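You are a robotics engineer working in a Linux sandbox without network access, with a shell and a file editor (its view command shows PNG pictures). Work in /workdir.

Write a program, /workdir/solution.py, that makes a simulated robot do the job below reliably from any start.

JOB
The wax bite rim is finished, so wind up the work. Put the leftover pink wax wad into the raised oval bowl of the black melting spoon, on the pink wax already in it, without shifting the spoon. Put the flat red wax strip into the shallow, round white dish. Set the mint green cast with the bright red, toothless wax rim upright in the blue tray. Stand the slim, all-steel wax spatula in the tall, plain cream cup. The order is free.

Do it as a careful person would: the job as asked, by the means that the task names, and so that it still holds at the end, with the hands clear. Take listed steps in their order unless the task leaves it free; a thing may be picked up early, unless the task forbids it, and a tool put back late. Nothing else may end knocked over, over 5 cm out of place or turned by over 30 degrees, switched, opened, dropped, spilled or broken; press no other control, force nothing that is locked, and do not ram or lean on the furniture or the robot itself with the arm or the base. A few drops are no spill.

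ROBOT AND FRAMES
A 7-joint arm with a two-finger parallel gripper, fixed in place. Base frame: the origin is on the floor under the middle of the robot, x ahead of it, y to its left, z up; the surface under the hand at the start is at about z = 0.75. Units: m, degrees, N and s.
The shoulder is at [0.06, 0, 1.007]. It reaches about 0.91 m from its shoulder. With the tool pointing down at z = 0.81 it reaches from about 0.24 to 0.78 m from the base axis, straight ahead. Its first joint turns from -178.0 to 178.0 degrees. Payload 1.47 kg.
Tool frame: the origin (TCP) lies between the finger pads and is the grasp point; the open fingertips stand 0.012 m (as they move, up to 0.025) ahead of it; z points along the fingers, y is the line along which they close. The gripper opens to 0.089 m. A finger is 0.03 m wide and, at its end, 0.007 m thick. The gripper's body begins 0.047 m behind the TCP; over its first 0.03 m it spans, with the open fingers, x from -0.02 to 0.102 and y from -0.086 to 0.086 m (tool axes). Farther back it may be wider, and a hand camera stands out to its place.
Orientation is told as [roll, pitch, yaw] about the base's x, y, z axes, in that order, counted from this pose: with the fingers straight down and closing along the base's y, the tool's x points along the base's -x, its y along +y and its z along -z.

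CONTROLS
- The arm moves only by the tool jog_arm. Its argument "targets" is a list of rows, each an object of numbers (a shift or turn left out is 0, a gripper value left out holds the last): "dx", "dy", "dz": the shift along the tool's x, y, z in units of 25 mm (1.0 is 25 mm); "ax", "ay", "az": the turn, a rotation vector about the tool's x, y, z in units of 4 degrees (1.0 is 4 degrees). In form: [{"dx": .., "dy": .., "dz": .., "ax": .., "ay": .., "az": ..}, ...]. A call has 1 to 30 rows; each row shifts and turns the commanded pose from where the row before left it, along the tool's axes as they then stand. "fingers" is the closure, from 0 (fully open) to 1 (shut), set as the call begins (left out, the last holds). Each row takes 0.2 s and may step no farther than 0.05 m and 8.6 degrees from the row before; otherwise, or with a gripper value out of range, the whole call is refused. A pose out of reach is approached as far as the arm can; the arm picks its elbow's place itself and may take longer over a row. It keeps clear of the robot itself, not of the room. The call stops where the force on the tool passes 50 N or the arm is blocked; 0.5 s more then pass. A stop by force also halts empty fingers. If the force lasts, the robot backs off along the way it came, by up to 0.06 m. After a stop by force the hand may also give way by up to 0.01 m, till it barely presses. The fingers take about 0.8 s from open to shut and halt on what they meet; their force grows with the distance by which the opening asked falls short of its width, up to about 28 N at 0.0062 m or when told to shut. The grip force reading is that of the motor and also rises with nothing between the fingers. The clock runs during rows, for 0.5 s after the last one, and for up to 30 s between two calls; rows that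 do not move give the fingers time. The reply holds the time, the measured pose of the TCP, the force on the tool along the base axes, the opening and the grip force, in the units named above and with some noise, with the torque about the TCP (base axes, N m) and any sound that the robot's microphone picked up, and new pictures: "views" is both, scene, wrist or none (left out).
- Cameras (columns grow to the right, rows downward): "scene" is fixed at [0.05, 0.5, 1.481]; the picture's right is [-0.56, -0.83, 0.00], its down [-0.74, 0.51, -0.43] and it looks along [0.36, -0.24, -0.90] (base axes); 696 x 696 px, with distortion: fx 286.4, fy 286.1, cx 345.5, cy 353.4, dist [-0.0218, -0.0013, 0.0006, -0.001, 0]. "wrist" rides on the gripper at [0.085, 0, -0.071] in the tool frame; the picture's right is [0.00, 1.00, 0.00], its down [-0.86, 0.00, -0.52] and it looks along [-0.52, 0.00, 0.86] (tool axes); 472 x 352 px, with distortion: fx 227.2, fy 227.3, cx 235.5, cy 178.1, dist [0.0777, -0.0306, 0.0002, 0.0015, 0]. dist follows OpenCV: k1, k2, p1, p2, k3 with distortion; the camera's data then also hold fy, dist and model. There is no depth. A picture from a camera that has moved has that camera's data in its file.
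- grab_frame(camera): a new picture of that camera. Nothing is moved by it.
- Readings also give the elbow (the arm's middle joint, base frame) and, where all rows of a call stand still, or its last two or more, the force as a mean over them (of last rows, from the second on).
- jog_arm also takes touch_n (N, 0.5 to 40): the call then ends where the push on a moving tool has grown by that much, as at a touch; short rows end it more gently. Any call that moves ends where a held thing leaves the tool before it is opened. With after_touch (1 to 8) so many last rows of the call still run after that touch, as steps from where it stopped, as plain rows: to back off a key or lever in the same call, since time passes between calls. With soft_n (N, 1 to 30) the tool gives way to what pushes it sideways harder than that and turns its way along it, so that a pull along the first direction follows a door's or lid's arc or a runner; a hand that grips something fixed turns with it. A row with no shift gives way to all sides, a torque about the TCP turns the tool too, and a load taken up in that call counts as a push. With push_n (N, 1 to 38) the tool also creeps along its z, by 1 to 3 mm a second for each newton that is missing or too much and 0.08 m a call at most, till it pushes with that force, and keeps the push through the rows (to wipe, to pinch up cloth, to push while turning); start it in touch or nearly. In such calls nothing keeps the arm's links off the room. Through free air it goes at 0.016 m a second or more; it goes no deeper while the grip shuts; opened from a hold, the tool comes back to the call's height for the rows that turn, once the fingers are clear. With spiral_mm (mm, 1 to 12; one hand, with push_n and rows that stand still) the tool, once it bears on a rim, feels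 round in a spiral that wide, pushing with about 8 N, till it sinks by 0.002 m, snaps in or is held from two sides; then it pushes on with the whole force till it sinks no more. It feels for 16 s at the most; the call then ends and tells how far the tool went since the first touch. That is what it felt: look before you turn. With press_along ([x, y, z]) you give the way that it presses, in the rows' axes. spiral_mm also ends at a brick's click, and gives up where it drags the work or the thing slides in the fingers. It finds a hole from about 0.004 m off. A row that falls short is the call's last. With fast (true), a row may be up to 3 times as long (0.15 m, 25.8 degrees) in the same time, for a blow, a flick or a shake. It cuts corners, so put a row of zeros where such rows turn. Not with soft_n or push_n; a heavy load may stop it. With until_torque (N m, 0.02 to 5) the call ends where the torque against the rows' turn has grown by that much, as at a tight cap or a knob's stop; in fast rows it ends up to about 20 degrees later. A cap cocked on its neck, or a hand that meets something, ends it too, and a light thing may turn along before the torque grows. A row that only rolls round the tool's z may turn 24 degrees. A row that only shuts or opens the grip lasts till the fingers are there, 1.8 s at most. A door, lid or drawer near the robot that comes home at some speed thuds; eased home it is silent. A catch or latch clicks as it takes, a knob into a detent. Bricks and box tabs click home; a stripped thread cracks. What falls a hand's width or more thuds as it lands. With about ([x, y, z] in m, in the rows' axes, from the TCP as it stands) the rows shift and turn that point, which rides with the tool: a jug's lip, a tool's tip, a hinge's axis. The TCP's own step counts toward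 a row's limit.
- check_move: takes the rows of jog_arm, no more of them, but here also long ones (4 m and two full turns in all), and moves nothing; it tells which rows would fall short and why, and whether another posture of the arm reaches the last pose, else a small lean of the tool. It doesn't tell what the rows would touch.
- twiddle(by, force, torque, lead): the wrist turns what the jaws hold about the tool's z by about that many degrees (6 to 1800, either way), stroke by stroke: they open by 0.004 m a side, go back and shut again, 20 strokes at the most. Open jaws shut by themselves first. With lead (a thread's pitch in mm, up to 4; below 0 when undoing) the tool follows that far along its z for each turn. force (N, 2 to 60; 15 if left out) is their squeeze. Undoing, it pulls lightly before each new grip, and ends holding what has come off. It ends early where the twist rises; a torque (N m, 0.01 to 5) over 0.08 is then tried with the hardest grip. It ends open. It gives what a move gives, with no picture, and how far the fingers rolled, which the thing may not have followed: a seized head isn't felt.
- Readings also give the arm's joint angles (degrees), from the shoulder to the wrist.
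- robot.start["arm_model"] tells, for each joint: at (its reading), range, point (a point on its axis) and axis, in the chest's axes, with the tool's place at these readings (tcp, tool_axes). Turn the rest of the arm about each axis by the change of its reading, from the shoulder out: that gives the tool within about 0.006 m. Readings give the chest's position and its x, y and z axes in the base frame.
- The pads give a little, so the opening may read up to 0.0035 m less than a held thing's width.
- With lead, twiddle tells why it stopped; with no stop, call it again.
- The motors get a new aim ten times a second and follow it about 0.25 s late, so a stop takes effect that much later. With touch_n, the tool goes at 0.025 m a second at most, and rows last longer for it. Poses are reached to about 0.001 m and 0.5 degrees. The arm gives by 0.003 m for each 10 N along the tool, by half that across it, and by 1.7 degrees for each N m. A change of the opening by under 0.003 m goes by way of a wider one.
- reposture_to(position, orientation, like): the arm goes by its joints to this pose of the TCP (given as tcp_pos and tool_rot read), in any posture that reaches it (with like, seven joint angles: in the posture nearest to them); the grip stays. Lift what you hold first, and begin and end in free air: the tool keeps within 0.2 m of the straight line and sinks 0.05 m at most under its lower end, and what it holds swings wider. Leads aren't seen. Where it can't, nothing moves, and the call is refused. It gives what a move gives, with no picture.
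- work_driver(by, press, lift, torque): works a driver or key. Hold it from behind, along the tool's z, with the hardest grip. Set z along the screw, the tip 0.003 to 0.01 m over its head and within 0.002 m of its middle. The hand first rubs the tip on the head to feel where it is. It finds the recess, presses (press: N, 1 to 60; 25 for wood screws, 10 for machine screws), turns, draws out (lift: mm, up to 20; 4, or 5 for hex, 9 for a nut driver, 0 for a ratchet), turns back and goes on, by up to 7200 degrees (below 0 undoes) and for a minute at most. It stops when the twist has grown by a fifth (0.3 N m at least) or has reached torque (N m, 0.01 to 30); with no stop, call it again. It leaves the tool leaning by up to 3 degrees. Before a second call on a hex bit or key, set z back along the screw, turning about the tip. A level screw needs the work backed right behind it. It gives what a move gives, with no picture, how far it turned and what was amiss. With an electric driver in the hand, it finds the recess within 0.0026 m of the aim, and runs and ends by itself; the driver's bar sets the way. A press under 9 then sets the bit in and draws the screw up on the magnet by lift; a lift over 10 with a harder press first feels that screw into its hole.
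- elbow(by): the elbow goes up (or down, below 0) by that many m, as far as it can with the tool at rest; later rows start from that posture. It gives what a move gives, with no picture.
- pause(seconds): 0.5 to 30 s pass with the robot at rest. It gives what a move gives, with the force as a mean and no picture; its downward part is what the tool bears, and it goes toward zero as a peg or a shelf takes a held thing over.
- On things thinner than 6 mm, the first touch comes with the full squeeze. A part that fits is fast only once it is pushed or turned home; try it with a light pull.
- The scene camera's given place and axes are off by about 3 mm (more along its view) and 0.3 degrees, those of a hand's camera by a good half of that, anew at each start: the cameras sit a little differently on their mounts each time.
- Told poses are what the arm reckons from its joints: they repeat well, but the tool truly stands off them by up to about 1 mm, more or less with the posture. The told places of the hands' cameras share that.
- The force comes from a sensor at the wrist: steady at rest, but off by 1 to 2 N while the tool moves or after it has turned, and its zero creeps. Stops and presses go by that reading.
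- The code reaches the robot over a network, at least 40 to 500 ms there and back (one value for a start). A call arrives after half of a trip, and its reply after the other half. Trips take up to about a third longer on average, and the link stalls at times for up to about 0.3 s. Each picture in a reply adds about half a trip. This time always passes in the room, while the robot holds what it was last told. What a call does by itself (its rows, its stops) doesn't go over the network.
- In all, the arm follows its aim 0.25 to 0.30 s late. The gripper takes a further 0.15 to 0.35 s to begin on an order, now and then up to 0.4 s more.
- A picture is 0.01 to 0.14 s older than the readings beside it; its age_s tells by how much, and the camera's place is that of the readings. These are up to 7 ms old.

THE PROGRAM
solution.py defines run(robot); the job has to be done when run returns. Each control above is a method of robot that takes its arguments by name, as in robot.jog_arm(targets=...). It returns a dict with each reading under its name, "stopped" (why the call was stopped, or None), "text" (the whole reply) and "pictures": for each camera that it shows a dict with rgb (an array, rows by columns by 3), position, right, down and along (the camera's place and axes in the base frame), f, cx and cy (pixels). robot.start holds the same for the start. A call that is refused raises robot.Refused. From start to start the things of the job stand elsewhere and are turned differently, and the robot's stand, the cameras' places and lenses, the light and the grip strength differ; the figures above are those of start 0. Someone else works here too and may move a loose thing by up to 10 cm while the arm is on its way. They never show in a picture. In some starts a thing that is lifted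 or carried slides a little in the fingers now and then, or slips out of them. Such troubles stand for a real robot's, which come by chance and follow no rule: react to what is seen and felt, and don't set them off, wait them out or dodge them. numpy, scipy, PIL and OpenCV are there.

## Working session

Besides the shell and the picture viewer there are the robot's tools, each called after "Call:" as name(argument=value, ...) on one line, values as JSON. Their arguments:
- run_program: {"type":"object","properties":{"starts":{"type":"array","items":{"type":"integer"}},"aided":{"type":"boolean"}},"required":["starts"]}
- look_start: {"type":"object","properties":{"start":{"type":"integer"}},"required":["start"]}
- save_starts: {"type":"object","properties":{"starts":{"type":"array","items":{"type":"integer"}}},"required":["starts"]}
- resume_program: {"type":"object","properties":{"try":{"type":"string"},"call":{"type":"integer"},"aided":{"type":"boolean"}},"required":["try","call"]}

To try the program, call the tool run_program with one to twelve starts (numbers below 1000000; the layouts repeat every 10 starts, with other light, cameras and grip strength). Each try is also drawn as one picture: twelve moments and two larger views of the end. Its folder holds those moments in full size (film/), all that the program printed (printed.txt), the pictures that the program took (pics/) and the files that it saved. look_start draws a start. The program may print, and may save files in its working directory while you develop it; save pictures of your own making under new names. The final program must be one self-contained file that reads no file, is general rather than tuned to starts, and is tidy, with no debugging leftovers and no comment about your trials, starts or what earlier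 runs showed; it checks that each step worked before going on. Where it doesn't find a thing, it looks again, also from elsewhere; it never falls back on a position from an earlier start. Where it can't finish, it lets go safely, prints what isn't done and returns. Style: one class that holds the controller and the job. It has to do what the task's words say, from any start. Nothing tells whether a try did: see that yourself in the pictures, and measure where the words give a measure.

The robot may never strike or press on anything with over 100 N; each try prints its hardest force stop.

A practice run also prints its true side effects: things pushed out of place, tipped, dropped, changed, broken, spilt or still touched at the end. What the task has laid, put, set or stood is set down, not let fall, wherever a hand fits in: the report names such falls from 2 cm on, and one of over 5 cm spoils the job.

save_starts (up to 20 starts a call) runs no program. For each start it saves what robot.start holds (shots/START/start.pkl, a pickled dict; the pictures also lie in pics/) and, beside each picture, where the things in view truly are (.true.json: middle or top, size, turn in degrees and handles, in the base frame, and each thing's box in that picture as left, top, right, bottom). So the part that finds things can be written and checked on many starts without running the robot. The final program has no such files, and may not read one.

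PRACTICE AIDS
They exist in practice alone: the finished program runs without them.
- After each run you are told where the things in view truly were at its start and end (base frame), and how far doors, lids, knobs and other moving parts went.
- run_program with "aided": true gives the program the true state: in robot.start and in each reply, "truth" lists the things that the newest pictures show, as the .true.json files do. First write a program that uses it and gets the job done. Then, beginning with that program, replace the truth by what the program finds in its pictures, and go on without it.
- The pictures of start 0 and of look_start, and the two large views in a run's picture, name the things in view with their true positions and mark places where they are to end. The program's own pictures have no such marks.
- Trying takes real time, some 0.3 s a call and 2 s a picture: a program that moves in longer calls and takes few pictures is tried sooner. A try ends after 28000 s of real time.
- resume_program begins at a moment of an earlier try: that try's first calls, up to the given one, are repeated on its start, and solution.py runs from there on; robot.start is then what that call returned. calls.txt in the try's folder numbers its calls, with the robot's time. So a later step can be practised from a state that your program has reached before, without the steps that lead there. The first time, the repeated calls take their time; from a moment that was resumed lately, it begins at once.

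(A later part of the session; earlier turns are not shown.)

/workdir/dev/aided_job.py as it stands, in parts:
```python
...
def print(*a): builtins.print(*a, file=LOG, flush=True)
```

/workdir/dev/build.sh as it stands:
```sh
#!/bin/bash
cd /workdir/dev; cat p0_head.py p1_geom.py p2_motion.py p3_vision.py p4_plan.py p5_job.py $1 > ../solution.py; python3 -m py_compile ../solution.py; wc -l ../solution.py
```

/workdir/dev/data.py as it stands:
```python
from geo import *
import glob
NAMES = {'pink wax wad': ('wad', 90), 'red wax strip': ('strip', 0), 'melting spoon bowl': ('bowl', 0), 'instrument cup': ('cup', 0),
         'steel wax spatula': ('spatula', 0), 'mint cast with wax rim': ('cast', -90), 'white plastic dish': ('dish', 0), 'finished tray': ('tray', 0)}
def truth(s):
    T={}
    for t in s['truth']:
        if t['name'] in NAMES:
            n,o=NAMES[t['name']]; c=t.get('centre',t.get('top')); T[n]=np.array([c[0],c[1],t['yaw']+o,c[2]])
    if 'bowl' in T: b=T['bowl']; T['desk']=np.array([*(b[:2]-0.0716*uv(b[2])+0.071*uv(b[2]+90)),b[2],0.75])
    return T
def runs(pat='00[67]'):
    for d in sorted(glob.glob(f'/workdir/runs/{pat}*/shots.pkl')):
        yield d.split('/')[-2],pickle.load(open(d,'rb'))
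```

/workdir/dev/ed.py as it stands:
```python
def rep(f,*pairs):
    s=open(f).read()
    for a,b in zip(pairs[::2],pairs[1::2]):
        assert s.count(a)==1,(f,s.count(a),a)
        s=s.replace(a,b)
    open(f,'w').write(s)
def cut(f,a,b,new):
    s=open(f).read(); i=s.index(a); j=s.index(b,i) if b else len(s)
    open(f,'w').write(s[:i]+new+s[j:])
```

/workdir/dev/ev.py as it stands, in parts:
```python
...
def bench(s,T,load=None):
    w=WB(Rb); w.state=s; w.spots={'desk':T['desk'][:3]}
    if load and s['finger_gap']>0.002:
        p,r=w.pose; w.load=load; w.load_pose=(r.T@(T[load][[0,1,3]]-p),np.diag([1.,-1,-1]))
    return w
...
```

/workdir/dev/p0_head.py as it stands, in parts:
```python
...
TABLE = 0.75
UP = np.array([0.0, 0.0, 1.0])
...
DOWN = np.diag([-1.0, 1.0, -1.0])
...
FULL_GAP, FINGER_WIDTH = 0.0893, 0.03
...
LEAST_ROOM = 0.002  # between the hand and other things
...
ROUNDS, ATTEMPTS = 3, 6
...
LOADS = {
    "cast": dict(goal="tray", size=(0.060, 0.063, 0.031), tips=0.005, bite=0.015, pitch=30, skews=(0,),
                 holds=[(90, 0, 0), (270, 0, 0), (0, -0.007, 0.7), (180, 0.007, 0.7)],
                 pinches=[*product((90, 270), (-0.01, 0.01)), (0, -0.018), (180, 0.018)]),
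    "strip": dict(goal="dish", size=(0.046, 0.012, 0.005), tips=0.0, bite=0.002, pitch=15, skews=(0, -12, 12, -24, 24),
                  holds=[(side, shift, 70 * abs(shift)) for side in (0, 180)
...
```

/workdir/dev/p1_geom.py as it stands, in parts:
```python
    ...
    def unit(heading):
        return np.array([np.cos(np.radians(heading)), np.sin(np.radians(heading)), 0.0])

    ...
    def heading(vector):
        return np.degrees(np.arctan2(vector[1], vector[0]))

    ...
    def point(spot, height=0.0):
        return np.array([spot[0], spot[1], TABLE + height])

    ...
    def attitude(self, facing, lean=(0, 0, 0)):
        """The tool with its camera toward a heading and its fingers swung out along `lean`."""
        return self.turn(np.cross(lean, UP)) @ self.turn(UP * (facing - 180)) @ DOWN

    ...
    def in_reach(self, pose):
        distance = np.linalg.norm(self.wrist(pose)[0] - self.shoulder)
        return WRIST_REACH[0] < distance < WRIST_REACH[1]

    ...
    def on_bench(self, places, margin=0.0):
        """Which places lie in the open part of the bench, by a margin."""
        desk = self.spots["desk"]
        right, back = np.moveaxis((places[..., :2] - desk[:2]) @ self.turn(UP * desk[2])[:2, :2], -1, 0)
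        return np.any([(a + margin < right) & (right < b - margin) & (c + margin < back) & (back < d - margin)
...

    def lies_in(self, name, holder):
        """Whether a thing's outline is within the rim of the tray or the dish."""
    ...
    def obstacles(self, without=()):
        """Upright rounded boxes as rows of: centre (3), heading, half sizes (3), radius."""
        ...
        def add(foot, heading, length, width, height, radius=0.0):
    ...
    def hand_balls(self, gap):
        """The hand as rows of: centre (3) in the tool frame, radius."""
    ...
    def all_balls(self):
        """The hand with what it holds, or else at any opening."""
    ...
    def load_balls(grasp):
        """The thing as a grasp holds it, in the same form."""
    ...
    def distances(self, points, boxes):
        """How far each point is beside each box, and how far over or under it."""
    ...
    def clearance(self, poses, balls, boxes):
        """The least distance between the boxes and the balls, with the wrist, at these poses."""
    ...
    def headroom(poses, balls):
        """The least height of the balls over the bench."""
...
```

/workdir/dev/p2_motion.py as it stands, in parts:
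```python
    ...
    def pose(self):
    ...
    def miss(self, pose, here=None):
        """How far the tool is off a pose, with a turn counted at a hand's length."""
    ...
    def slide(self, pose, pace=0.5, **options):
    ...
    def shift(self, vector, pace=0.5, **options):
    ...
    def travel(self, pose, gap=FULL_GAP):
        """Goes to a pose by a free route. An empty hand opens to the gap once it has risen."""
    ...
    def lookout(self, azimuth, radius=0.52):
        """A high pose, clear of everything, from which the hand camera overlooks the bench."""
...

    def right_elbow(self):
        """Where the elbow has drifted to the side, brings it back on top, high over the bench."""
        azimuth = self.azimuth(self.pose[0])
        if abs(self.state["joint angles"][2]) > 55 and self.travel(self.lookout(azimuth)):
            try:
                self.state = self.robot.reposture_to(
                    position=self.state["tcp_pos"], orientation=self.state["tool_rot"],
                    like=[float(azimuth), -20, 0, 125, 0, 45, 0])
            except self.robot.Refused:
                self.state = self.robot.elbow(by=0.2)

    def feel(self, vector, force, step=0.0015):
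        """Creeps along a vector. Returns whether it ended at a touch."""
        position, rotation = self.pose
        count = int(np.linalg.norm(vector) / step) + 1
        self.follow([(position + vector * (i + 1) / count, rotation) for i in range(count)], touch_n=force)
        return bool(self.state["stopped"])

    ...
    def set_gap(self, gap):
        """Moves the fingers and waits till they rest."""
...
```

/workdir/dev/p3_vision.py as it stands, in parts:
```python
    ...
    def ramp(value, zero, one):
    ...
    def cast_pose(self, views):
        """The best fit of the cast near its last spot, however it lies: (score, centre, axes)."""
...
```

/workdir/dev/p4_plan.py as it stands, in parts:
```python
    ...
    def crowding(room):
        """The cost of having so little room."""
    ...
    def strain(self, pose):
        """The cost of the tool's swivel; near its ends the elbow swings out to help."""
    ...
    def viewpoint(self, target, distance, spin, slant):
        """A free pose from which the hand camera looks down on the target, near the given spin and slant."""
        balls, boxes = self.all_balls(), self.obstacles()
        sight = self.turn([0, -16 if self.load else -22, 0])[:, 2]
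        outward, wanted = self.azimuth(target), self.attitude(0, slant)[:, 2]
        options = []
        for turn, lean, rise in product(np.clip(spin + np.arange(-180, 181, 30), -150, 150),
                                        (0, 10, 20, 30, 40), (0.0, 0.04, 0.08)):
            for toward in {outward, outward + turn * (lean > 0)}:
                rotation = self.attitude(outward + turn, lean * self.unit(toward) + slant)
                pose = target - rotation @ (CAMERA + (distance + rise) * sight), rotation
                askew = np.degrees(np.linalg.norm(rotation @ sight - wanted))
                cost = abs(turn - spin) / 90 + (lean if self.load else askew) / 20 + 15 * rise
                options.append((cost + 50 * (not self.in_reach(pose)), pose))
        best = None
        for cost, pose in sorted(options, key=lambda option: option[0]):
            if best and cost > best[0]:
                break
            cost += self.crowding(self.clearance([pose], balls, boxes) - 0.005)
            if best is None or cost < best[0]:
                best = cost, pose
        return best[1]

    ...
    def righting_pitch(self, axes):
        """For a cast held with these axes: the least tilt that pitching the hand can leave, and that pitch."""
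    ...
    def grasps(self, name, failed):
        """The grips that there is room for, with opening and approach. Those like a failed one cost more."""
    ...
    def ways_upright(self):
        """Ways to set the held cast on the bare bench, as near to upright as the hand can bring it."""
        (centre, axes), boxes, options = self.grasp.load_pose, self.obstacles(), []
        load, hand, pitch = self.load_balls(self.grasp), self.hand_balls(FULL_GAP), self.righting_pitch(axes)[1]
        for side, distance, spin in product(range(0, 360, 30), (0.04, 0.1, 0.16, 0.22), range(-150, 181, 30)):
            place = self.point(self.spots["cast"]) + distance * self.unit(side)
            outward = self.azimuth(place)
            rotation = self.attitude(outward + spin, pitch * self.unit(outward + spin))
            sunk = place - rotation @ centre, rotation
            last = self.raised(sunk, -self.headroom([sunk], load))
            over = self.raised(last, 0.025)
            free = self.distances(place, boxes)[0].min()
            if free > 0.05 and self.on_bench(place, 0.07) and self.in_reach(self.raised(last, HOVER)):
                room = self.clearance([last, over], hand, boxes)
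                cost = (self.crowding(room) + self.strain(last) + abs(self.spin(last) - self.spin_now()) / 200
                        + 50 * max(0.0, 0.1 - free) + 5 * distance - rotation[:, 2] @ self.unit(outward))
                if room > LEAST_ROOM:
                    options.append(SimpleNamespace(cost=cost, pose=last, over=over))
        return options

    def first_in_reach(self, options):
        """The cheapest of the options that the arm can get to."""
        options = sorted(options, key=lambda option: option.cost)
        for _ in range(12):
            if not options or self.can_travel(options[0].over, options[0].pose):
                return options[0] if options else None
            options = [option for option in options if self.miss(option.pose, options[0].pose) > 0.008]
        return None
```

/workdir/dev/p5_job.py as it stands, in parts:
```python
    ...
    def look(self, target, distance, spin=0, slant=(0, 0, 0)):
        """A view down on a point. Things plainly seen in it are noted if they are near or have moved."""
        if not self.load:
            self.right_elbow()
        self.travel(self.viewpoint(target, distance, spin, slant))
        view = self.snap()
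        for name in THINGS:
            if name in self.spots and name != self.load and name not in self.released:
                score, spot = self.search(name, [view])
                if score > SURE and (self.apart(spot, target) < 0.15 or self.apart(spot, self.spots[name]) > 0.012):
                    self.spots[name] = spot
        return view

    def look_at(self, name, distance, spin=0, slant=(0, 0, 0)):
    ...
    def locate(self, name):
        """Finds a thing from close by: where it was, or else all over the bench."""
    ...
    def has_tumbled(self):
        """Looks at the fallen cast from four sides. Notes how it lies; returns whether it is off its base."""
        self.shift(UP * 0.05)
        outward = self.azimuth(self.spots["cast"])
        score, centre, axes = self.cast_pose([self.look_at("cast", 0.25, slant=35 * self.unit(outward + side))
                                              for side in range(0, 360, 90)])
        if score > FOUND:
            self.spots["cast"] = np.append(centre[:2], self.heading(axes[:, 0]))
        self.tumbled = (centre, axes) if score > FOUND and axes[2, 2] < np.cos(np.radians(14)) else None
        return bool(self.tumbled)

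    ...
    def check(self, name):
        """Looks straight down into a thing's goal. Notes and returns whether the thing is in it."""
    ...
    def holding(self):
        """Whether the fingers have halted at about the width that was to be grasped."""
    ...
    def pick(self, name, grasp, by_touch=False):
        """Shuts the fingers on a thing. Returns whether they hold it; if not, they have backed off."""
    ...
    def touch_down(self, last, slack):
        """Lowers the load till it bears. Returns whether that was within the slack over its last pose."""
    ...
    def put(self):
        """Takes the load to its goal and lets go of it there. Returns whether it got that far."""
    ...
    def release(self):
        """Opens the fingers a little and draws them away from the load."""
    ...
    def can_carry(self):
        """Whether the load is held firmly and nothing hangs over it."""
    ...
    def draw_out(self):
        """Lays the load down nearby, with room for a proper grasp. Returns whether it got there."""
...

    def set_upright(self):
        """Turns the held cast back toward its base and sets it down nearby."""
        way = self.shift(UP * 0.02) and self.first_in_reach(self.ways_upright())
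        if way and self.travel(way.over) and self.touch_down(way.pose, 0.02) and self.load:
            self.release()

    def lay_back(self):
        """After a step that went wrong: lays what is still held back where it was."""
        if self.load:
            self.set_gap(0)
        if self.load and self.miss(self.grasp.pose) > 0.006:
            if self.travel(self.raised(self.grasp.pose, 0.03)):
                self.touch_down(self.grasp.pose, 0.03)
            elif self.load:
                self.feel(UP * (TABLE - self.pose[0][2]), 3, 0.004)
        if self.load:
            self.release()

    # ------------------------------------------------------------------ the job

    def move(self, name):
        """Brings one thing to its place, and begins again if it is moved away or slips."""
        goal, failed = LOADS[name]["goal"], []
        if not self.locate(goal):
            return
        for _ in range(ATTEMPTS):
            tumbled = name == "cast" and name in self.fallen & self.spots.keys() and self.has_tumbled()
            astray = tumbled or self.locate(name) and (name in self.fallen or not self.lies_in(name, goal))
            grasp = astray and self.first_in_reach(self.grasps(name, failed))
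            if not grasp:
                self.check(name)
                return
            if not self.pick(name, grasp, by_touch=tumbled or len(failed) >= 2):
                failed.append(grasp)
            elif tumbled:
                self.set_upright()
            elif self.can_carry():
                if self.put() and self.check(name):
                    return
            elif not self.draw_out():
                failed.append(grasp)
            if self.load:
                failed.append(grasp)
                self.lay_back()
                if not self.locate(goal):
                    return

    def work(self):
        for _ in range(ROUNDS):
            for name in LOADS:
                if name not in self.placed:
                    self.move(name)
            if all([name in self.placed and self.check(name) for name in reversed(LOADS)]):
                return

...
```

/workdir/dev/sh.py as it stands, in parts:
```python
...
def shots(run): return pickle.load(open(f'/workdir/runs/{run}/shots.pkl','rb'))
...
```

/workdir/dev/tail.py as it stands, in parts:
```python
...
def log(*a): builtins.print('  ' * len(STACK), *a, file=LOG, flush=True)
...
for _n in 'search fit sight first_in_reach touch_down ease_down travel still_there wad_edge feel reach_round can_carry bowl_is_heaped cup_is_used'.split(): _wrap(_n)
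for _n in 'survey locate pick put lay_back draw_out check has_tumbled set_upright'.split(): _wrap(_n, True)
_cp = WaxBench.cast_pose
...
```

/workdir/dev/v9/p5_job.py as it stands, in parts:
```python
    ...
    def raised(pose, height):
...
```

```bash
cd /workdir/dev; cat > /tmp/e.py <<'EOF'
import sys; sys.path.insert(0,'/workdir/dev')
from ed import *
cut('p2_motion.py', "    def right_elbow(self):", "    def feel(", '''    def right_posture(self):
        """Where the elbow has drifted aside or the wrist has flipped, undoes that high over the bench."""
        azimuth, joints = self.azimuth(self.pose[0]), self.state["joint angles"]
        if abs(joints[2]) > 55 or abs(joints[4]) > 100:
            position, rotation = self.lookout(azimuth)
            self.travel((position, rotation))
            angles = Rotation.from_matrix(rotation @ DOWN).as_euler("xyz", degrees=True)
            try:
                self.state = self.robot.reposture_to(position=position.tolist(), orientation=angles.tolist(),
                                                     like=[float(azimuth), -20, 0, 125, 0, 45, 0])
            except self.robot.Refused:
                self.state = self.robot.elbow(by=0.2)

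''')
rep('p4_plan.py', '''                cost = abs(turn - spin) / 90 + (lean if self.load else askew) / 20 + 15 * rise
''', '''                flat = self.ramp(-rotation[2, 2], 0.85, 0.6)
                cost = abs(turn - spin) / 90 + (lean if self.load else askew) / 20 + 15 * rise + 3 * flat
''',
'''            last = self.raised(sunk, -self.headroom([sunk], load))
            over = self.raised(last, 0.025)
''', '''            last = self.raised(sunk, -self.headroom([sunk], self.all_balls()))
            over = self.raised(last, 0.04)
''',
'''        load, hand, pitch = self.load_balls(self.grasp), self.hand_balls(FULL_GAP), self.righting_pitch(axes)[1]
''', '''        hand, pitch = self.hand_balls(FULL_GAP), self.righting_pitch(axes)[1]
''',
'''    def first_in_reach(self, options):''', '''    def nudges(self):
        """Ways for shut fingers to push the tumbled cast off the rim it leans on, or off its edge."""
        (centre, axes), boxes, options = self.tumbled, self.obstacles(without=["cast"]), []
        if axes[2, 2] > 0.55:
            toward, behind, height = self.heading(axes[:, 2]), 0.06, 0.035
        elif -0.4 < axes[2, 2] < 0.15:
            toward, behind, height = self.heading(-axes[:, 2]), 0.04, 0.046
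        else:
            return []
        landing = self.point(centre) + (0.075 - behind) * self.unit(toward)
        if self.distances(landing, boxes)[0].min() < 0.025 or not self.on_bench(landing, 0.03):
            return []
        stroke, hand = 0.048 * self.unit(toward), self.hand_balls(0)
        for side, lean in product(range(0, 360, 90), (0, 10, 20, 30)):
            rotation = self.attitude(toward + side, lean * self.unit(self.azimuth(centre)))
            sunk = self.point(centre) - behind * self.unit(toward) - 0.02 * rotation[:, 2], rotation
            first = self.raised(sunk, height - self.headroom([sunk], hand))
            over, last = self.raised(first, 0.04), (first[0] + stroke, rotation)
            room = self.clearance([over, first, last], hand, boxes)
            if room > LEAST_ROOM and self.in_reach(first) and self.in_reach(last):
                cost = self.crowding(room) + self.strain(first) + lean / 7 + (side % 180 == 0)
                options.append(SimpleNamespace(cost=cost, pose=first, over=over, stroke=stroke))
        return options

    def first_in_reach(self, options):''')
rep('p5_job.py', "self.right_elbow()", "self.right_posture()")
cut('p5_job.py', "    def set_upright(self):", "    def work(self):", '''    def lay_back(self):
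        """After a step that went wrong: lays the load back, or straight down if it is barely held."""
        if self.load:
            self.set_gap(0)
        if self.load and self.miss(self.grasp.pose) > 0.006:
            if self.holding() and self.travel(self.raised(self.grasp.pose, 0.03)):
                self.touch_down(self.grasp.pose, 0.03)
            elif self.load:
                self.fallen.add(self.load)
                self.feel(UP * (TABLE - self.pose[0][2]), 3, 0.004)
        if self.load:
            self.release()

    def nudge_cast(self):
        """Pushes the tumbled cast gently onto its base. Returns whether there was a way to."""
        way = self.first_in_reach(self.nudges())
        if not (way and self.travel(way.over, 0)):
            return False
        self.set_gap(0)
        lowered = self.slide(way.pose, 0.1, touch_n=4)
        if lowered:
            self.feel(way.stroke, 4)
        self.slide(way.over, 0.2)
        return lowered

    def turn_cast(self, tried):
        """Takes up the tumbled cast and sets it down nearer to upright. Returns whether there was a grasp."""
        grasp = self.first_in_reach(self.grasps("cast", tried))
        if not grasp:
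            return False
        tried.append(grasp)
        if self.pick("cast", grasp, by_touch=True):
            way = self.shift(UP * 0.02) and self.first_in_reach(self.ways_upright())
            if way and self.travel(way.over) and self.touch_down(way.pose, 0.05) and self.load:
                self.release()
            self.lay_back()
        return True

    def right_cast(self):
        """Gets the cast back on its base after a fall. Returns whether it stands on it."""
        tried = []
        for _ in range(ATTEMPTS):
            if not self.has_tumbled():
                return True
            if not (self.nudge_cast() or self.turn_cast(tried)):
                break
        return False

    # ------------------------------------------------------------------ the job

    def move(self, name):
        """Brings one thing to its place, and begins again if it is moved away or slips."""
        goal, failed = LOADS[name]["goal"], []
        for _ in range(ATTEMPTS):
            if name == "cast" and name in self.fallen and name in self.spots and not self.right_cast():
                return
            if not self.locate(goal):
                return
            astray = self.locate(name) and (name in self.fallen or not self.lies_in(name, goal))
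            grasp = astray and self.first_in_reach(self.grasps(name, failed))
            if not grasp:
                self.check(name)
                return
            if not self.pick(name, grasp, by_touch=len(failed) >= 2):
                failed.append(grasp)
            elif self.can_carry():
                if self.put() and self.check(name):
                    return
            elif not self.draw_out():
                failed.append(grasp)
            if self.load:
                failed.append(grasp)
                self.lay_back()

''')
rep('p5_job.py', '''        score, centre, axes = self.cast_pose([self.look_at("cast", 0.25, slant=35 * self.unit(outward + side))
                                              for side in range(0, 360, 90)])
''', '''        score, centre, axes = self.cast_pose([self.look_at("cast", 0.25, spin, -35 * self.unit(outward + spin))
                                              for spin in (-135, -45, 45, 135)])
''')
for f in ('tail.py','tail4.py','tail5.py'):
    rep(f, 'has_tumbled set_upright', 'has_tumbled nudge_cast turn_cast')
EOF
python3 /tmp/e.py; grep -n "right_elbow" *.py; ./build.sh tail5.py
cat > lc.sh <<'EOF'
#!/bin/bash
for d in /workdir/runs/$1*; do echo "=== $(basename $d)"; grep "!!\|>> moved\|nudge_cast  ->\|turn_cast  ->\|lay_back  ->\|END\|False" $d/log.txt | grep -v has_tumbled | sed -n '/DROP/,$p' | sed 's/ tcp .*//; s/^ *//; s/out of reach, approached as far as the arm can://' | cut -c1-130 | head -${2:-24}; done
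EOF
chmod +x lc.sh
```

```text
aided_job.py:28:            j = self.state['joint angles']; self.right_elbow(self.azimuth(self.spots[name])); print(' joints', j, self.state['joint angles'], self.state['time'])
1573 ../solution.py
```

Call:
run_program(starts=[60,61,62,64,65,66,68], aided=true)

```text
start 60: the program ran to its end; ended at 182 s after 74 calls; force stops 0; side effects: none; picture: runs/021_start60/film.png
truly, at the start (base frame, m): pink wax wad middle [0.216, 0.509, 0.76], turned -164.0 degrees; melting spoon bowl top [0.387, 0.282, 0.815], turned -45.0 degrees; red wax strip middle [0.53, 0.187, 0.752], turned -142.0 degrees; white plastic dish middle [0.222, 0.628, 0.758], turned -131.0 degrees; mint cast with wax rim middle [0.391, 0.453, 0.766], turned 59.0 degrees; finished tray top [0.018, 0.598, 0.754], turned 141.0 degrees; steel wax spatula middle [0.517, 0.339, 0.754], turned -21.0 degrees; instrument cup middle [0.361, 0.089, 0.798], turned -114.0 degrees; blue job tray middle [0.018, 0.598, 0.765], turned 141.0 degrees; wax melting spoon middle [0.351, 0.313, 0.787], turned -45.0 degrees; yellow note middle [0.37, 0.679, 1.027], turned -45.0 degrees
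truly, at the end (base frame, m): pink wax wad middle [0.216, 0.509, 0.76], turned -164.0 degrees; melting spoon bowl top [0.387, 0.282, 0.815], turned -45.0 degrees; red wax strip middle [0.53, 0.187, 0.752], turned -142.0 degrees; white plastic dish middle [0.222, 0.628, 0.758], turned -131.0 degrees; mint cast with wax rim middle [0.033, 0.551, 0.769], turned 84.0 degrees; finished tray top [0.009, 0.584, 0.754], turned 138.0 degrees; steel wax spatula middle [0.517, 0.339, 0.754], turned -21.0 degrees; instrument cup middle [0.361, 0.089, 0.798], turned -114.0 degrees; blue job tray middle [0.009, 0.584, 0.765], turned 138.0 degrees; wax melting spoon middle [0.351, 0.313, 0.787], turned -45.0 degrees; yellow note middle [0.37, 0.679, 1.027], turned -45.0 degrees
truly, parts that move: tooth case lid turns from 0 (shut) to 150 (open) degrees: -0 at the start, -0 to -0 on the way, -0 at the end; tooth case lid turns from 0 (shut) to 150 (open) degrees: -0 at the start, -0 to -0 on the way, -0 at the end; tooth case lid turns from 0 (shut) to 150 (open) degrees: -0 at the start, -0 to -0 on the way, -0 at the end
Not done: the strip was not seen in the dish.
Not done: the wad was not seen in the bowl.
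Not done: the spatula was not seen in the cup.

start 61: the program ran to its end; ended at 154 s after 80 calls; force stops 0; side effects: none; picture: runs/021_start61/film.png
truly, at the start (base frame, m): pink wax wad middle [0.209, 0.356, 0.76], turned 165.0 degrees; melting spoon bowl top [0.422, 0.388, 0.815], turned -45.0 degrees; red wax strip middle [0.331, 0.276, 0.752], turned 138.0 degrees; white plastic dish middle [0.178, 0.768, 0.758], turned -6.0 degrees; mint cast with wax rim middle [0.42, 0.618, 0.766], turned 147.0 degrees; finished tray top [0.028, 0.646, 0.754], turned -104.0 degrees; steel wax spatula middle [0.612, 0.482, 0.754], turned -137.0 degrees; instrument cup middle [0.502, 0.296, 0.798], turned 78.0 degrees; blue job tray middle [0.028, 0.646, 0.765], turned -104.0 degrees
truly, at the end (base frame, m): pink wax wad middle [0.209, 0.356, 0.76], turned 165.0 degrees; melting spoon bowl top [0.422, 0.388, 0.815], turned -45.0 degrees; red wax strip middle [0.331, 0.276, 0.752], turned 138.0 degrees; white plastic dish middle [0.178, 0.768, 0.758], turned -6.0 degrees; mint cast with wax rim middle [0.031, 0.647, 0.769], turned 166.0 degrees; finished tray top [0.031, 0.645, 0.754], turned -105.0 degrees; steel wax spatula middle [0.612, 0.482, 0.754], turned -137.0 degrees; instrument cup middle [0.502, 0.296, 0.798], turned 78.0 degrees; blue job tray middle [0.031, 0.645, 0.765], turned -105.0 degrees
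truly, parts that move: tooth case lid turns from 0 (shut) to 150 (open) degrees: -0 at the start, -0 to -0 on the way, -0 at the end; tooth case lid turns from 0 (shut) to 150 (open) degrees: -0 at the start, -0 to -0 on the way, -0 at the end; tooth case lid turns from 0 (shut) to 150 (open) degrees: -0 at the start, -0 to -0 on the way, -0 at the end; tooth case lid turns from 0 (shut) to 150 (open) degrees: -0 at the start, -0 to -0 on the way, -0 at the end; tooth case lid turns from 0 (shut) to 150 (open) degrees: -0 at the start, -0 to -0 on the way, -0 at the end; tooth case lid turns from 0 (shut) to 150 (open) degrees: -0 at the start, -0 to -0 on the way, -0 at the end; tooth case lid turns from 0 (shut) to 150 (open) degrees: -0 at the start, -0 to -0 on the way, -0 at the end
Not done: the strip was not seen in the dish.
Not done: the wad was not seen in the bowl.
Not done: the spatula was not seen in the cup.

start 62: the program ran to its end; ended at 227 s after 108 calls; force stops 0; side effects: none; picture: runs/021_start62/film.png
truly, at the start (base frame, m): pink wax wad middle [0.326, 0.186, 0.76], turned 92.0 degrees; melting spoon bowl top [0.387, 0.353, 0.815], turned -45.0 degrees; red wax strip middle [0.226, 0.301, 0.752], turned 141.0 degrees; white plastic dish middle [0.145, 0.761, 0.758], turned 15.0 degrees; mint cast with wax rim middle [0.399, 0.601, 0.766], turned 0.0 degrees; finished tray top [0.117, 0.479, 0.754], turned 84.0 degrees; steel wax spatula middle [0.455, 0.456, 0.754], turned 133.0 degrees; instrument cup middle [0.426, 0.216, 0.798], turned -72.0 degrees; wax melting spoon middle [0.351, 0.384, 0.787], turned -45.0 degrees; blue job tray middle [0.117, 0.479, 0.765], turned 84.0 degrees; cream note middle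 [0.504, 0.606, 1.012], turned -45.0 degrees; beige note middle [0.452, 0.669, 1.012], turned -45.0 degrees
truly, at the end (base frame, m): pink wax wad middle [0.326, 0.186, 0.76], turned 92.0 degrees; melting spoon bowl top [0.387, 0.353, 0.815], turned -45.0 degrees; red wax strip middle [0.226, 0.301, 0.752], turned 141.0 degrees; white plastic dish middle [0.145, 0.761, 0.758], turned 15.0 degrees; mint cast with wax rim middle [0.14, 0.527, 0.769], turned -15.0 degrees; finished tray top [0.12, 0.486, 0.754], turned 84.0 degrees; steel wax spatula middle [0.455, 0.456, 0.754], turned 133.0 degrees; instrument cup middle [0.426, 0.216, 0.798], turned -72.0 degrees; blue job tray middle [0.12, 0.486, 0.765], turned 84.0 degrees; wax melting spoon middle [0.351, 0.384, 0.787], turned -45.0 degrees; yellow note middle [0.37, 0.75, 1.027], turned -45.0 degrees; beige note middle [0.452, 0.669, 1.012], turned -45.0 degrees
truly, parts that move: tooth case lid turns from 0 (shut) to 150 (open) degrees: -0 at the start, -0 to -0 on the way, -0 at the end; tooth case lid turns from 0 (shut) to 150 (open) degrees: -0 at the start, -0 to -0 on the way, -0 at the end; tooth case lid turns from 0 (shut) to 150 (open) degrees: -0 at the start, -0 to -0 on the way, -0 at the end; tooth case lid turns from 0 (shut) to 150 (open) degrees: -0 at the start, -0 to -0 on the way, -0 at the end; tooth case lid turns from 0 (shut) to 150 (open) degrees: -0 at the start, -0 to -0 on the way, -0 at the end
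Not done: the strip was not seen in the dish.
Not done: the wad was not seen in the bowl.
Not done: the spatula was not seen in the cup.

start 64: the program ran to its end; ended at 102 s after 52 calls; force stops 0; side effects: mint cast with wax rim was let fall 3 cm into its place; picture: runs/021_start64/film.png
truly, at the start (base frame, m): pink wax wad middle [0.346, 0.427, 0.76], turned -71.0 degrees; melting spoon bowl top [0.458, 0.282, 0.815], turned -45.0 degrees; red wax strip middle [0.44, 0.188, 0.752], turned -112.0 degrees; white plastic dish middle [0.275, 0.713, 0.758], turned 142.0 degrees; mint cast with wax rim middle [0.412, 0.546, 0.766], turned 73.0 degrees; finished tray top [0.124, 0.639, 0.754], turned 29.0 degrees; steel wax spatula middle [0.605, 0.301, 0.754], turned -57.0 degrees; instrument cup middle [0.498, 0.136, 0.798], turned 3.0 degrees; cream note middle [0.575, 0.535, 1.012], turned -45.0 degrees; wax melting spoon middle [0.422, 0.313, 0.787], turned -45.0 degrees; white note middle [0.727, 0.391, 1.012], turned -45.0 degrees; beige note middle [0.523, 0.598, 1.012], turned -45.0 degrees; cream study cast middle [0.706, 0.549, 1.074], turned -31.0 degrees; torch head middle [0.761, 0.23, 0.828], turned -45.0 degrees
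truly, at the end (base frame, m): pink wax wad middle [0.346, 0.427, 0.76], turned -71.0 degrees; melting spoon bowl top [0.458, 0.282, 0.815], turned -45.0 degrees; red wax strip middle [0.44, 0.188, 0.752], turned -112.0 degrees; white plastic dish middle [0.275, 0.713, 0.758], turned 142.0 degrees; mint cast with wax rim middle [0.155, 0.645, 0.769], turned -168.0 degrees; finished tray top [0.126, 0.638, 0.754], turned 29.0 degrees; steel wax spatula middle [0.605, 0.301, 0.754], turned -57.0 degrees; instrument cup middle [0.498, 0.136, 0.798], turned 3.0 degrees; blue job tray middle [0.126, 0.638, 0.765], turned 29.0 degrees; wax melting spoon middle [0.422, 0.313, 0.787], turned -45.0 degrees; yellow note middle [0.441, 0.679, 1.027], turned -45.0 degrees
truly, parts that move: tooth case lid turns from 0 (shut) to 150 (open) degrees: -0 at the start, -0 to -0 on the way, -0 at the end; tooth case lid turns from 0 (shut) to 150 (open) degrees: -0 at the start, -0 to -0 on the way, -0 at the end; tooth case lid turns from 0 (shut) to 150 (open) degrees: -0 at the start, -0 to -0 on the way, -0 at the end; tooth case lid turns from 0 (shut) to 150 (open) degrees: -0 at the start, -0 to -0 on the way, -0 at the end
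Not done: the strip was not seen in the dish.
Not done: the wad was not seen in the bowl.
Not done: the spatula was not seen in the cup.

start 65: the program ran to its end; ended at 150 s after 76 calls; force stops 0; side effects: none; picture: runs/021_start65/film.png
truly, at the start (base frame, m): pink wax wad middle [0.298, 0.51, 0.76], turned -51.0 degrees; melting spoon bowl top [0.422, 0.317, 0.815], turned -45.0 degrees; red wax strip middle [0.428, 0.393, 0.752], turned -64.0 degrees; white plastic dish middle [0.23, 0.717, 0.758], turned -97.0 degrees; mint cast with wax rim middle [0.419, 0.526, 0.766], turned 79.0 degrees; finished tray top [0.109, 0.518, 0.754], turned 34.0 degrees; steel wax spatula middle [0.526, 0.41, 0.754], turned 153.0 degrees; instrument cup middle [0.479, 0.234, 0.798], turned -135.0 degrees; wax melting spoon middle [0.387, 0.349, 0.787], turned -45.0 degrees; white note middle [0.691, 0.427, 1.012], turned -45.0 degrees; torch head middle [0.725, 0.265, 0.828], turned -45.0 degrees; cream note middle [0.539, 0.571, 1.012], turned -45.0 degrees; alcohol torch bottle middle [0.725, 0.266, 0.807], turned -45.0 degrees; beige note middle [0.488, 0.633, 1.012], turned -45.0 degrees; wick holder middle [0.59, 0.492, 0.777], turned -45.0 degrees; oilcloth mat middle [0.533, 0.506, 0.75], turned -45.0 degrees
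truly, at the end (base frame, m): pink wax wad middle [0.298, 0.51, 0.76], turned -51.0 degrees; melting spoon bowl top [0.422, 0.317, 0.815], turned -45.0 degrees; red wax strip middle [0.428, 0.393, 0.752], turned -64.0 degrees; white plastic dish middle [0.23, 0.717, 0.758], turned -97.0 degrees; mint cast with wax rim middle [0.098, 0.507, 0.769], turned -141.0 degrees; finished tray top [0.096, 0.507, 0.754], turned 38.0 degrees; steel wax spatula middle [0.526, 0.41, 0.754], turned 153.0 degrees; instrument cup middle [0.479, 0.234, 0.798], turned -135.0 degrees; blue job tray middle [0.096, 0.507, 0.765], turned 38.0 degrees; wax melting spoon middle [0.387, 0.349, 0.787], turned -45.0 degrees; yellow note middle [0.406, 0.715, 1.027], turned -45.0 degrees; beige note middle [0.488, 0.633, 1.012], turned -45.0 degrees
truly, parts that move: tooth case lid turns from 0 (shut) to 150 (open) degrees: -0 at the start, -0 to -0 on the way, -0 at the end; tooth case lid turns from 0 (shut) to 150 (open) degrees: -0 at the start, -0 to -0 on the way, -0 at the end; tooth case lid turns from 0 (shut) to 150 (open) degrees: -0 at the start, -0 to -0 on the way, -0 at the end; tooth case lid turns from 0 (shut) to 150 (open) degrees: -0 at the start, -0 to -0 on the way, -0 at the end; tooth case lid turns from 0 (shut) to 150 (open) degrees: -0 at the start, -0 to -0 on the way, -0 at the end
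Not done: the strip was not seen in the dish.
Not done: the wad was not seen in the bowl.
Not done: the spatula was not seen in the cup.

start 66: the program ran to its end; ended at 222 s after 115 calls; force stops 0; side effects: none; picture: runs/021_start66/film.png
truly, at the start (base frame, m): pink wax wad middle [0.264, 0.4, 0.76], turned 60.0 degrees; melting spoon bowl top [0.422, 0.317, 0.815], turned -45.0 degrees; red wax strip middle [0.305, 0.441, 0.752], turned -112.0 degrees; white plastic dish middle [0.22, 0.716, 0.758], turned -116.0 degrees; mint cast with wax rim middle [0.45, 0.505, 0.766], turned 28.0 degrees; finished tray top [0.117, 0.496, 0.754], turned -21.0 degrees; steel wax spatula middle [0.542, 0.363, 0.754], turned 125.0 degrees; instrument cup middle [0.424, 0.15, 0.798], turned 91.0 degrees; blue job tray middle [0.117, 0.496, 0.765], turned -21.0 degrees; yellow note middle [0.406, 0.715, 1.027], turned -45.0 degrees
truly, at the end (base frame, m): pink wax wad middle [0.264, 0.4, 0.76], turned 60.0 degrees; melting spoon bowl top [0.422, 0.317, 0.815], turned -45.0 degrees; red wax strip middle [0.305, 0.441, 0.752], turned -112.0 degrees; white plastic dish middle [0.22, 0.716, 0.758], turned -116.0 degrees; mint cast with wax rim middle [0.114, 0.496, 0.769], turned -110.0 degrees; finished tray top [0.116, 0.494, 0.754], turned -22.0 degrees; steel wax spatula middle [0.542, 0.363, 0.754], turned 125.0 degrees; instrument cup middle [0.424, 0.15, 0.798], turned 91.0 degrees; blue job tray middle [0.116, 0.494, 0.765], turned -22.0 degrees; wax melting spoon middle [0.387, 0.349, 0.787], turned -45.0 degrees; yellow note middle [0.406, 0.715, 1.027], turned -45.0 degrees
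truly, parts that move: tooth case lid turns from 0 (shut) to 150 (open) degrees: -0 at the start, -0 to -0 on the way, -0 at the end; tooth case lid turns from 0 (shut) to 150 (open) degrees: -0 at the start, -0 to -0 on the way, -0 at the end; tooth case lid turns from 0 (shut) to 150 (open) degrees: -0 at the start, -0 to -0 on the way, -0 at the end; tooth case lid turns from 0 (shut) to 150 (open) degrees: -0 at the start, -0 to -0 on the way, -0 at the end; tooth case lid turns from 0 (shut) to 150 (open) degrees: -0 at the start, -0 to -0 on the way, -0 at the end
Not done: the strip was not seen in the dish.
Not done: the wad was not seen in the bowl.
Not done: the spatula was not seen in the cup.

start 68: the program ran to its end; ended at 195 s after 101 calls; force stops 0; side effects: none; picture: runs/021_start68/film.png
truly, at the start (base frame, m): pink wax wad middle [0.359, 0.228, 0.76], turned 115.0 degrees; melting spoon bowl top [0.523, -0.074, 0.815], turned -90.0 degrees; red wax strip middle [0.366, -0.083, 0.752], turned 155.0 degrees; white plastic dish middle [0.632, 0.297, 0.758], turned 4.0 degrees; mint cast with wax rim middle [0.653, 0.104, 0.766], turned 53.0 degrees; finished tray top [0.455, 0.451, 0.754], turned -169.0 degrees; steel wax spatula middle [0.649, -0.126, 0.754], turned 94.0 degrees; instrument cup middle [0.534, -0.223, 0.798], turned 151.0 degrees; wax melting spoon middle [0.52, -0.027, 0.787], turned -90.0 degrees; torch head middle [0.7, -0.326, 0.828], turned -90.0 degrees; white note middle [0.791, -0.187, 1.012], turned -90.0 degrees; alcohol torch bottle middle [0.7, -0.325, 0.807], turned -90.0 degrees
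truly, at the end (base frame, m): pink wax wad middle [0.359, 0.228, 0.76], turned 115.0 degrees; red wax strip middle [0.366, -0.083, 0.752], turned 155.0 degrees; white plastic dish middle [0.632, 0.297, 0.758], turned 4.0 degrees; mint cast with wax rim middle [0.457, 0.451, 0.769], turned 99.0 degrees; finished tray top [0.455, 0.451, 0.754], turned -169.0 degrees; instrument cup middle [0.534, -0.223, 0.798], turned 151.0 degrees; blue job tray middle [0.455, 0.451, 0.765], turned -169.0 degrees; wax melting spoon middle [0.52, -0.027, 0.787], turned -90.0 degrees; yellow note middle [0.792, 0.218, 1.027], turned -90.0 degrees
truly, parts that move: tooth case lid turns from 0 (shut) to 150 (open) degrees: -0 at the start, -0 to -0 on the way, -0 at the end; tooth case lid turns from 0 (shut) to 150 (open) degrees: -0 at the start, -0 to -0 on the way, -0 at the end; tooth case lid turns from 0 (shut) to 150 (open) degrees: -0 at the start, -0 to -0 on the way, -0 at the end; tooth case lid turns from 0 (shut) to 150 (open) degrees: -0 at the start, -0 to -0 on the way, -0 at the end
Not done: the strip was not seen in the dish.
Not done: the wad was not seen in the bowl.
Not done: the spatula was not seen in the cup.
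```

```bash
cd /workdir/dev; ./lc.sh 021 18
```

```text
=== 021_start60
!! DROP cast 0.000 [0.033 0.528 0.812]
>> moved 76.0 finished tray [0.018 0.598 0.754] [0.014 0.597 0.754]
put  -> False z 0.8248 gap 0.0208
>> moved 83.5 mint cast with wax rim [0.017 0.54  0.795] [0.016 0.533 0.785]
>> moved 83.5 finished tray [0.014 0.597 0.754] [0.009 0.584 0.754]
>> moved 84.7 mint cast with wax rim [0.016 0.533 0.785] [0.018 0.535 0.784]
lay_back  -> None z 0.8753 gap 0.0352
!! cast_pose 0.89 [0.02  0.539 0.785] tilt 29 truth [([0.02, 0.539, 0.783], 30)] #13
>> moved 132.0 mint cast with wax rim [0.02  0.539 0.783] [0.033 0.551 0.769]
feel  -> False z 0.8095 gap 0.0
nudge_cast  -> True z 0.8498 gap 0.0
!! cast_pose 0.82 [0.032 0.551 0.771] tilt 3 truth [([0.033, 0.551, 0.769], 0)] #17
!! NO WAY 0
END [0. 0. 0.] ['cast'] 182.2 cpu 18.953739098
=== 021_start61
!! DROP cast 0.002 [0.075 0.644 0.812]
!! LIES [([0.042, 0.654, 0.769], 0)] #13
put  -> False z 0.8253 gap 0.0
!! cast_pose 0.82 [0.042 0.655 0.77 ] tilt 3 truth [([0.042, 0.654, 0.769], 0)] #16
END [0. 0. 0.] ['cast'] 154.3 cpu 16.056663913
=== 021_start62
!! DROP cast 0.000 [0.166 0.503 0.813]
>> moved 58.7 finished tray [0.117 0.479 0.754] [0.12  0.48  0.754]
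put  -> False z 0.8224 gap 0.0365
lay_back  -> None z 0.8722 gap 0.0504
!! cast_pose 0.85 [0.145 0.504 0.781] tilt 43 truth [([0.147, 0.503, 0.783], 29)] #13
>> moved 114.6 mint cast with wax rim [0.147 0.503 0.783] [0.133 0.504 0.769]
feel  -> False z 0.8095 gap 0.0
nudge_cast  -> True z 0.8496 gap 0.0
!! cast_pose 0.82 [0.132 0.504 0.77 ] tilt 10 truth [([0.133, 0.504, 0.769], 0)] #17
>> moved 176.9 mint cast with wax rim [0.134 0.505 0.769] [0.137 0.519 0.771]
>> moved 176.9 finished tray [0.12  0.48  0.754] [0.119 0.483 0.754]
>> moved 182.7 mint cast with wax rim [0.137 0.52  0.771] [0.139 0.528 0.769]
>> moved 182.7 finished tray [0.12  0.483 0.754] [0.12  0.486 0.754]
pick cast -> False z 0.8295 gap 0.0707
!! cast_pose 0.81 [0.14  0.528 0.77 ] tilt 12 truth [([0.14, 0.527, 0.769], 0)] #25
!! NO WAY 0
END [0. 0. 0.] ['cast'] 226.6 cpu 23.031436643
=== 021_start64
!! DROP cast 0.017 [0.167 0.625 0.813]
!! LIES [([0.155, 0.645, 0.769], 0)] #11
put  -> False z 0.8222 gap 0.0
!! cast_pose 0.83 [0.155 0.644 0.775] tilt 9 truth [([0.155, 0.645, 0.769], 0)] #14
!! NO WAY 0
END [0. 0. 0.] ['cast'] 101.8 cpu 14.798387763
=== 021_start65
!! DROP cast -0.004 [0.159 0.58  0.812]
>> moved 65.8 finished tray [0.109 0.518 0.754] [0.096 0.507 0.754]
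!! LIES [([0.171, 0.596, 0.765], 0)] #11
put  -> False z 0.8224 gap 0.0
!! cast_pose 0.77 [0.171 0.597 0.767] tilt 8 truth [([0.171, 0.596, 0.765], 0)] #14
END [0. 0. 0.] ['cast'] 150.4 cpu 15.838450495
=== 021_start66
!! DROP cast 0.000 [0.183 0.524 0.814]
put  -> False z 0.8266 gap 0.0337
>> moved 71.4 mint cast with wax rim [0.198 0.556 0.78 ] [0.203 0.558 0.765]
lay_back  -> None z 0.8767 gap 0.0372
!! cast_pose 0.79 [0.204 0.562 0.769] tilt 11 truth [([0.203, 0.558, 0.765], 0)] #13
can_carry  -> False z 0.7728 gap 0.0627
!! cast_pose 0.85 [0.28  0.558 0.767] tilt 8 truth [([0.283, 0.559, 0.766], 1)] #21
END [0. 0. 0.] ['cast'] 221.7 cpu 21.781456485
=== 021_start68
!! DROP cast 0.002 [0.455 0.395 0.81 ]
!! LIES [([0.488, 0.297, 0.765], 0)] #11
put  -> False z 0.8188 gap 0.0
!! cast_pose 0.82 [0.488 0.297 0.765] tilt 5 truth [([0.488, 0.297, 0.765], 0)] #14
!! 118.5 stopped in row 9: the held thing left the tool; the commanded pose is  [0.4573, 0.4484, 0.8222] 0.0
!! travel failed 0.004830748570176361 [29.3, 36.3, 23.5, 93.9, -17.0, 53.5, -41.5]
put  -> False z 0.8222 gap 0.0
!! cast_pose 0.76 [0.479 0.34  0.766] tilt 6 truth [([0.481, 0.34, 0.765], 0)] #22
END [0. 0. 0.] ['cast'] 195.2 cpu 19.248669278
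```

```bash
cd /workdir/dev; sed -i 's/np.cos(np.radians(14))/np.cos(np.radians(20))/' p5_job.py; for s in 61 62; do grep "DROP spat" -A3 ../runs/018_start$s/log.txt | cut -c1-160; done; cat sh.py; python3 - <<'EOF'
import sys; sys.path.insert(0,'/workdir/dev')
import pickle, numpy as np, cv2
ims=[]
for s in (61,62):
    S=pickle.load(open(f'/workdir/runs/018_start{s}/shots.pkl','rb'))
    idx=[i for i,x in enumerate(S) if 'spatula' in x[0] and 'wrist' in x[1]['pictures']]
    print(idx[:14])
    ims.append(np.hstack([S[i][1]['pictures']['wrist']['rgb'] for i in idx[3:6]]))
cv2.imwrite('/tmp/m.png',np.vstack(ims)[...,::-1])
EOF
```

```text
   !! DROP spatula 0.017 [0.521 0.342 0.922]
   !! LIES [([0.438, 0.436, 0.753], 120)] #60
 put  -> False z 0.9657 gap 0.0
 locate spatula ... t 397.1
   !! DROP spatula 0.027 [0.439 0.275 0.935]
   !! LIES [([0.364, 0.297, 0.753], 120)] #58
 put  -> False z 0.9823 gap 0.0
 locate spatula ... t 401.0
from data import *
def shots(run): return pickle.load(open(f'/workdir/runs/{run}/shots.pkl','rb'))
def pic(s): 
    p=s[1]['pictures']; return p.get('wrist') or p['scene']
[6, 7, 56, 57, 58, 60, 61, 79, 97]
[54, 55, 56, 58, 59, 60, 61, 62, 63, 64, 65, 66, 67, 68]
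```

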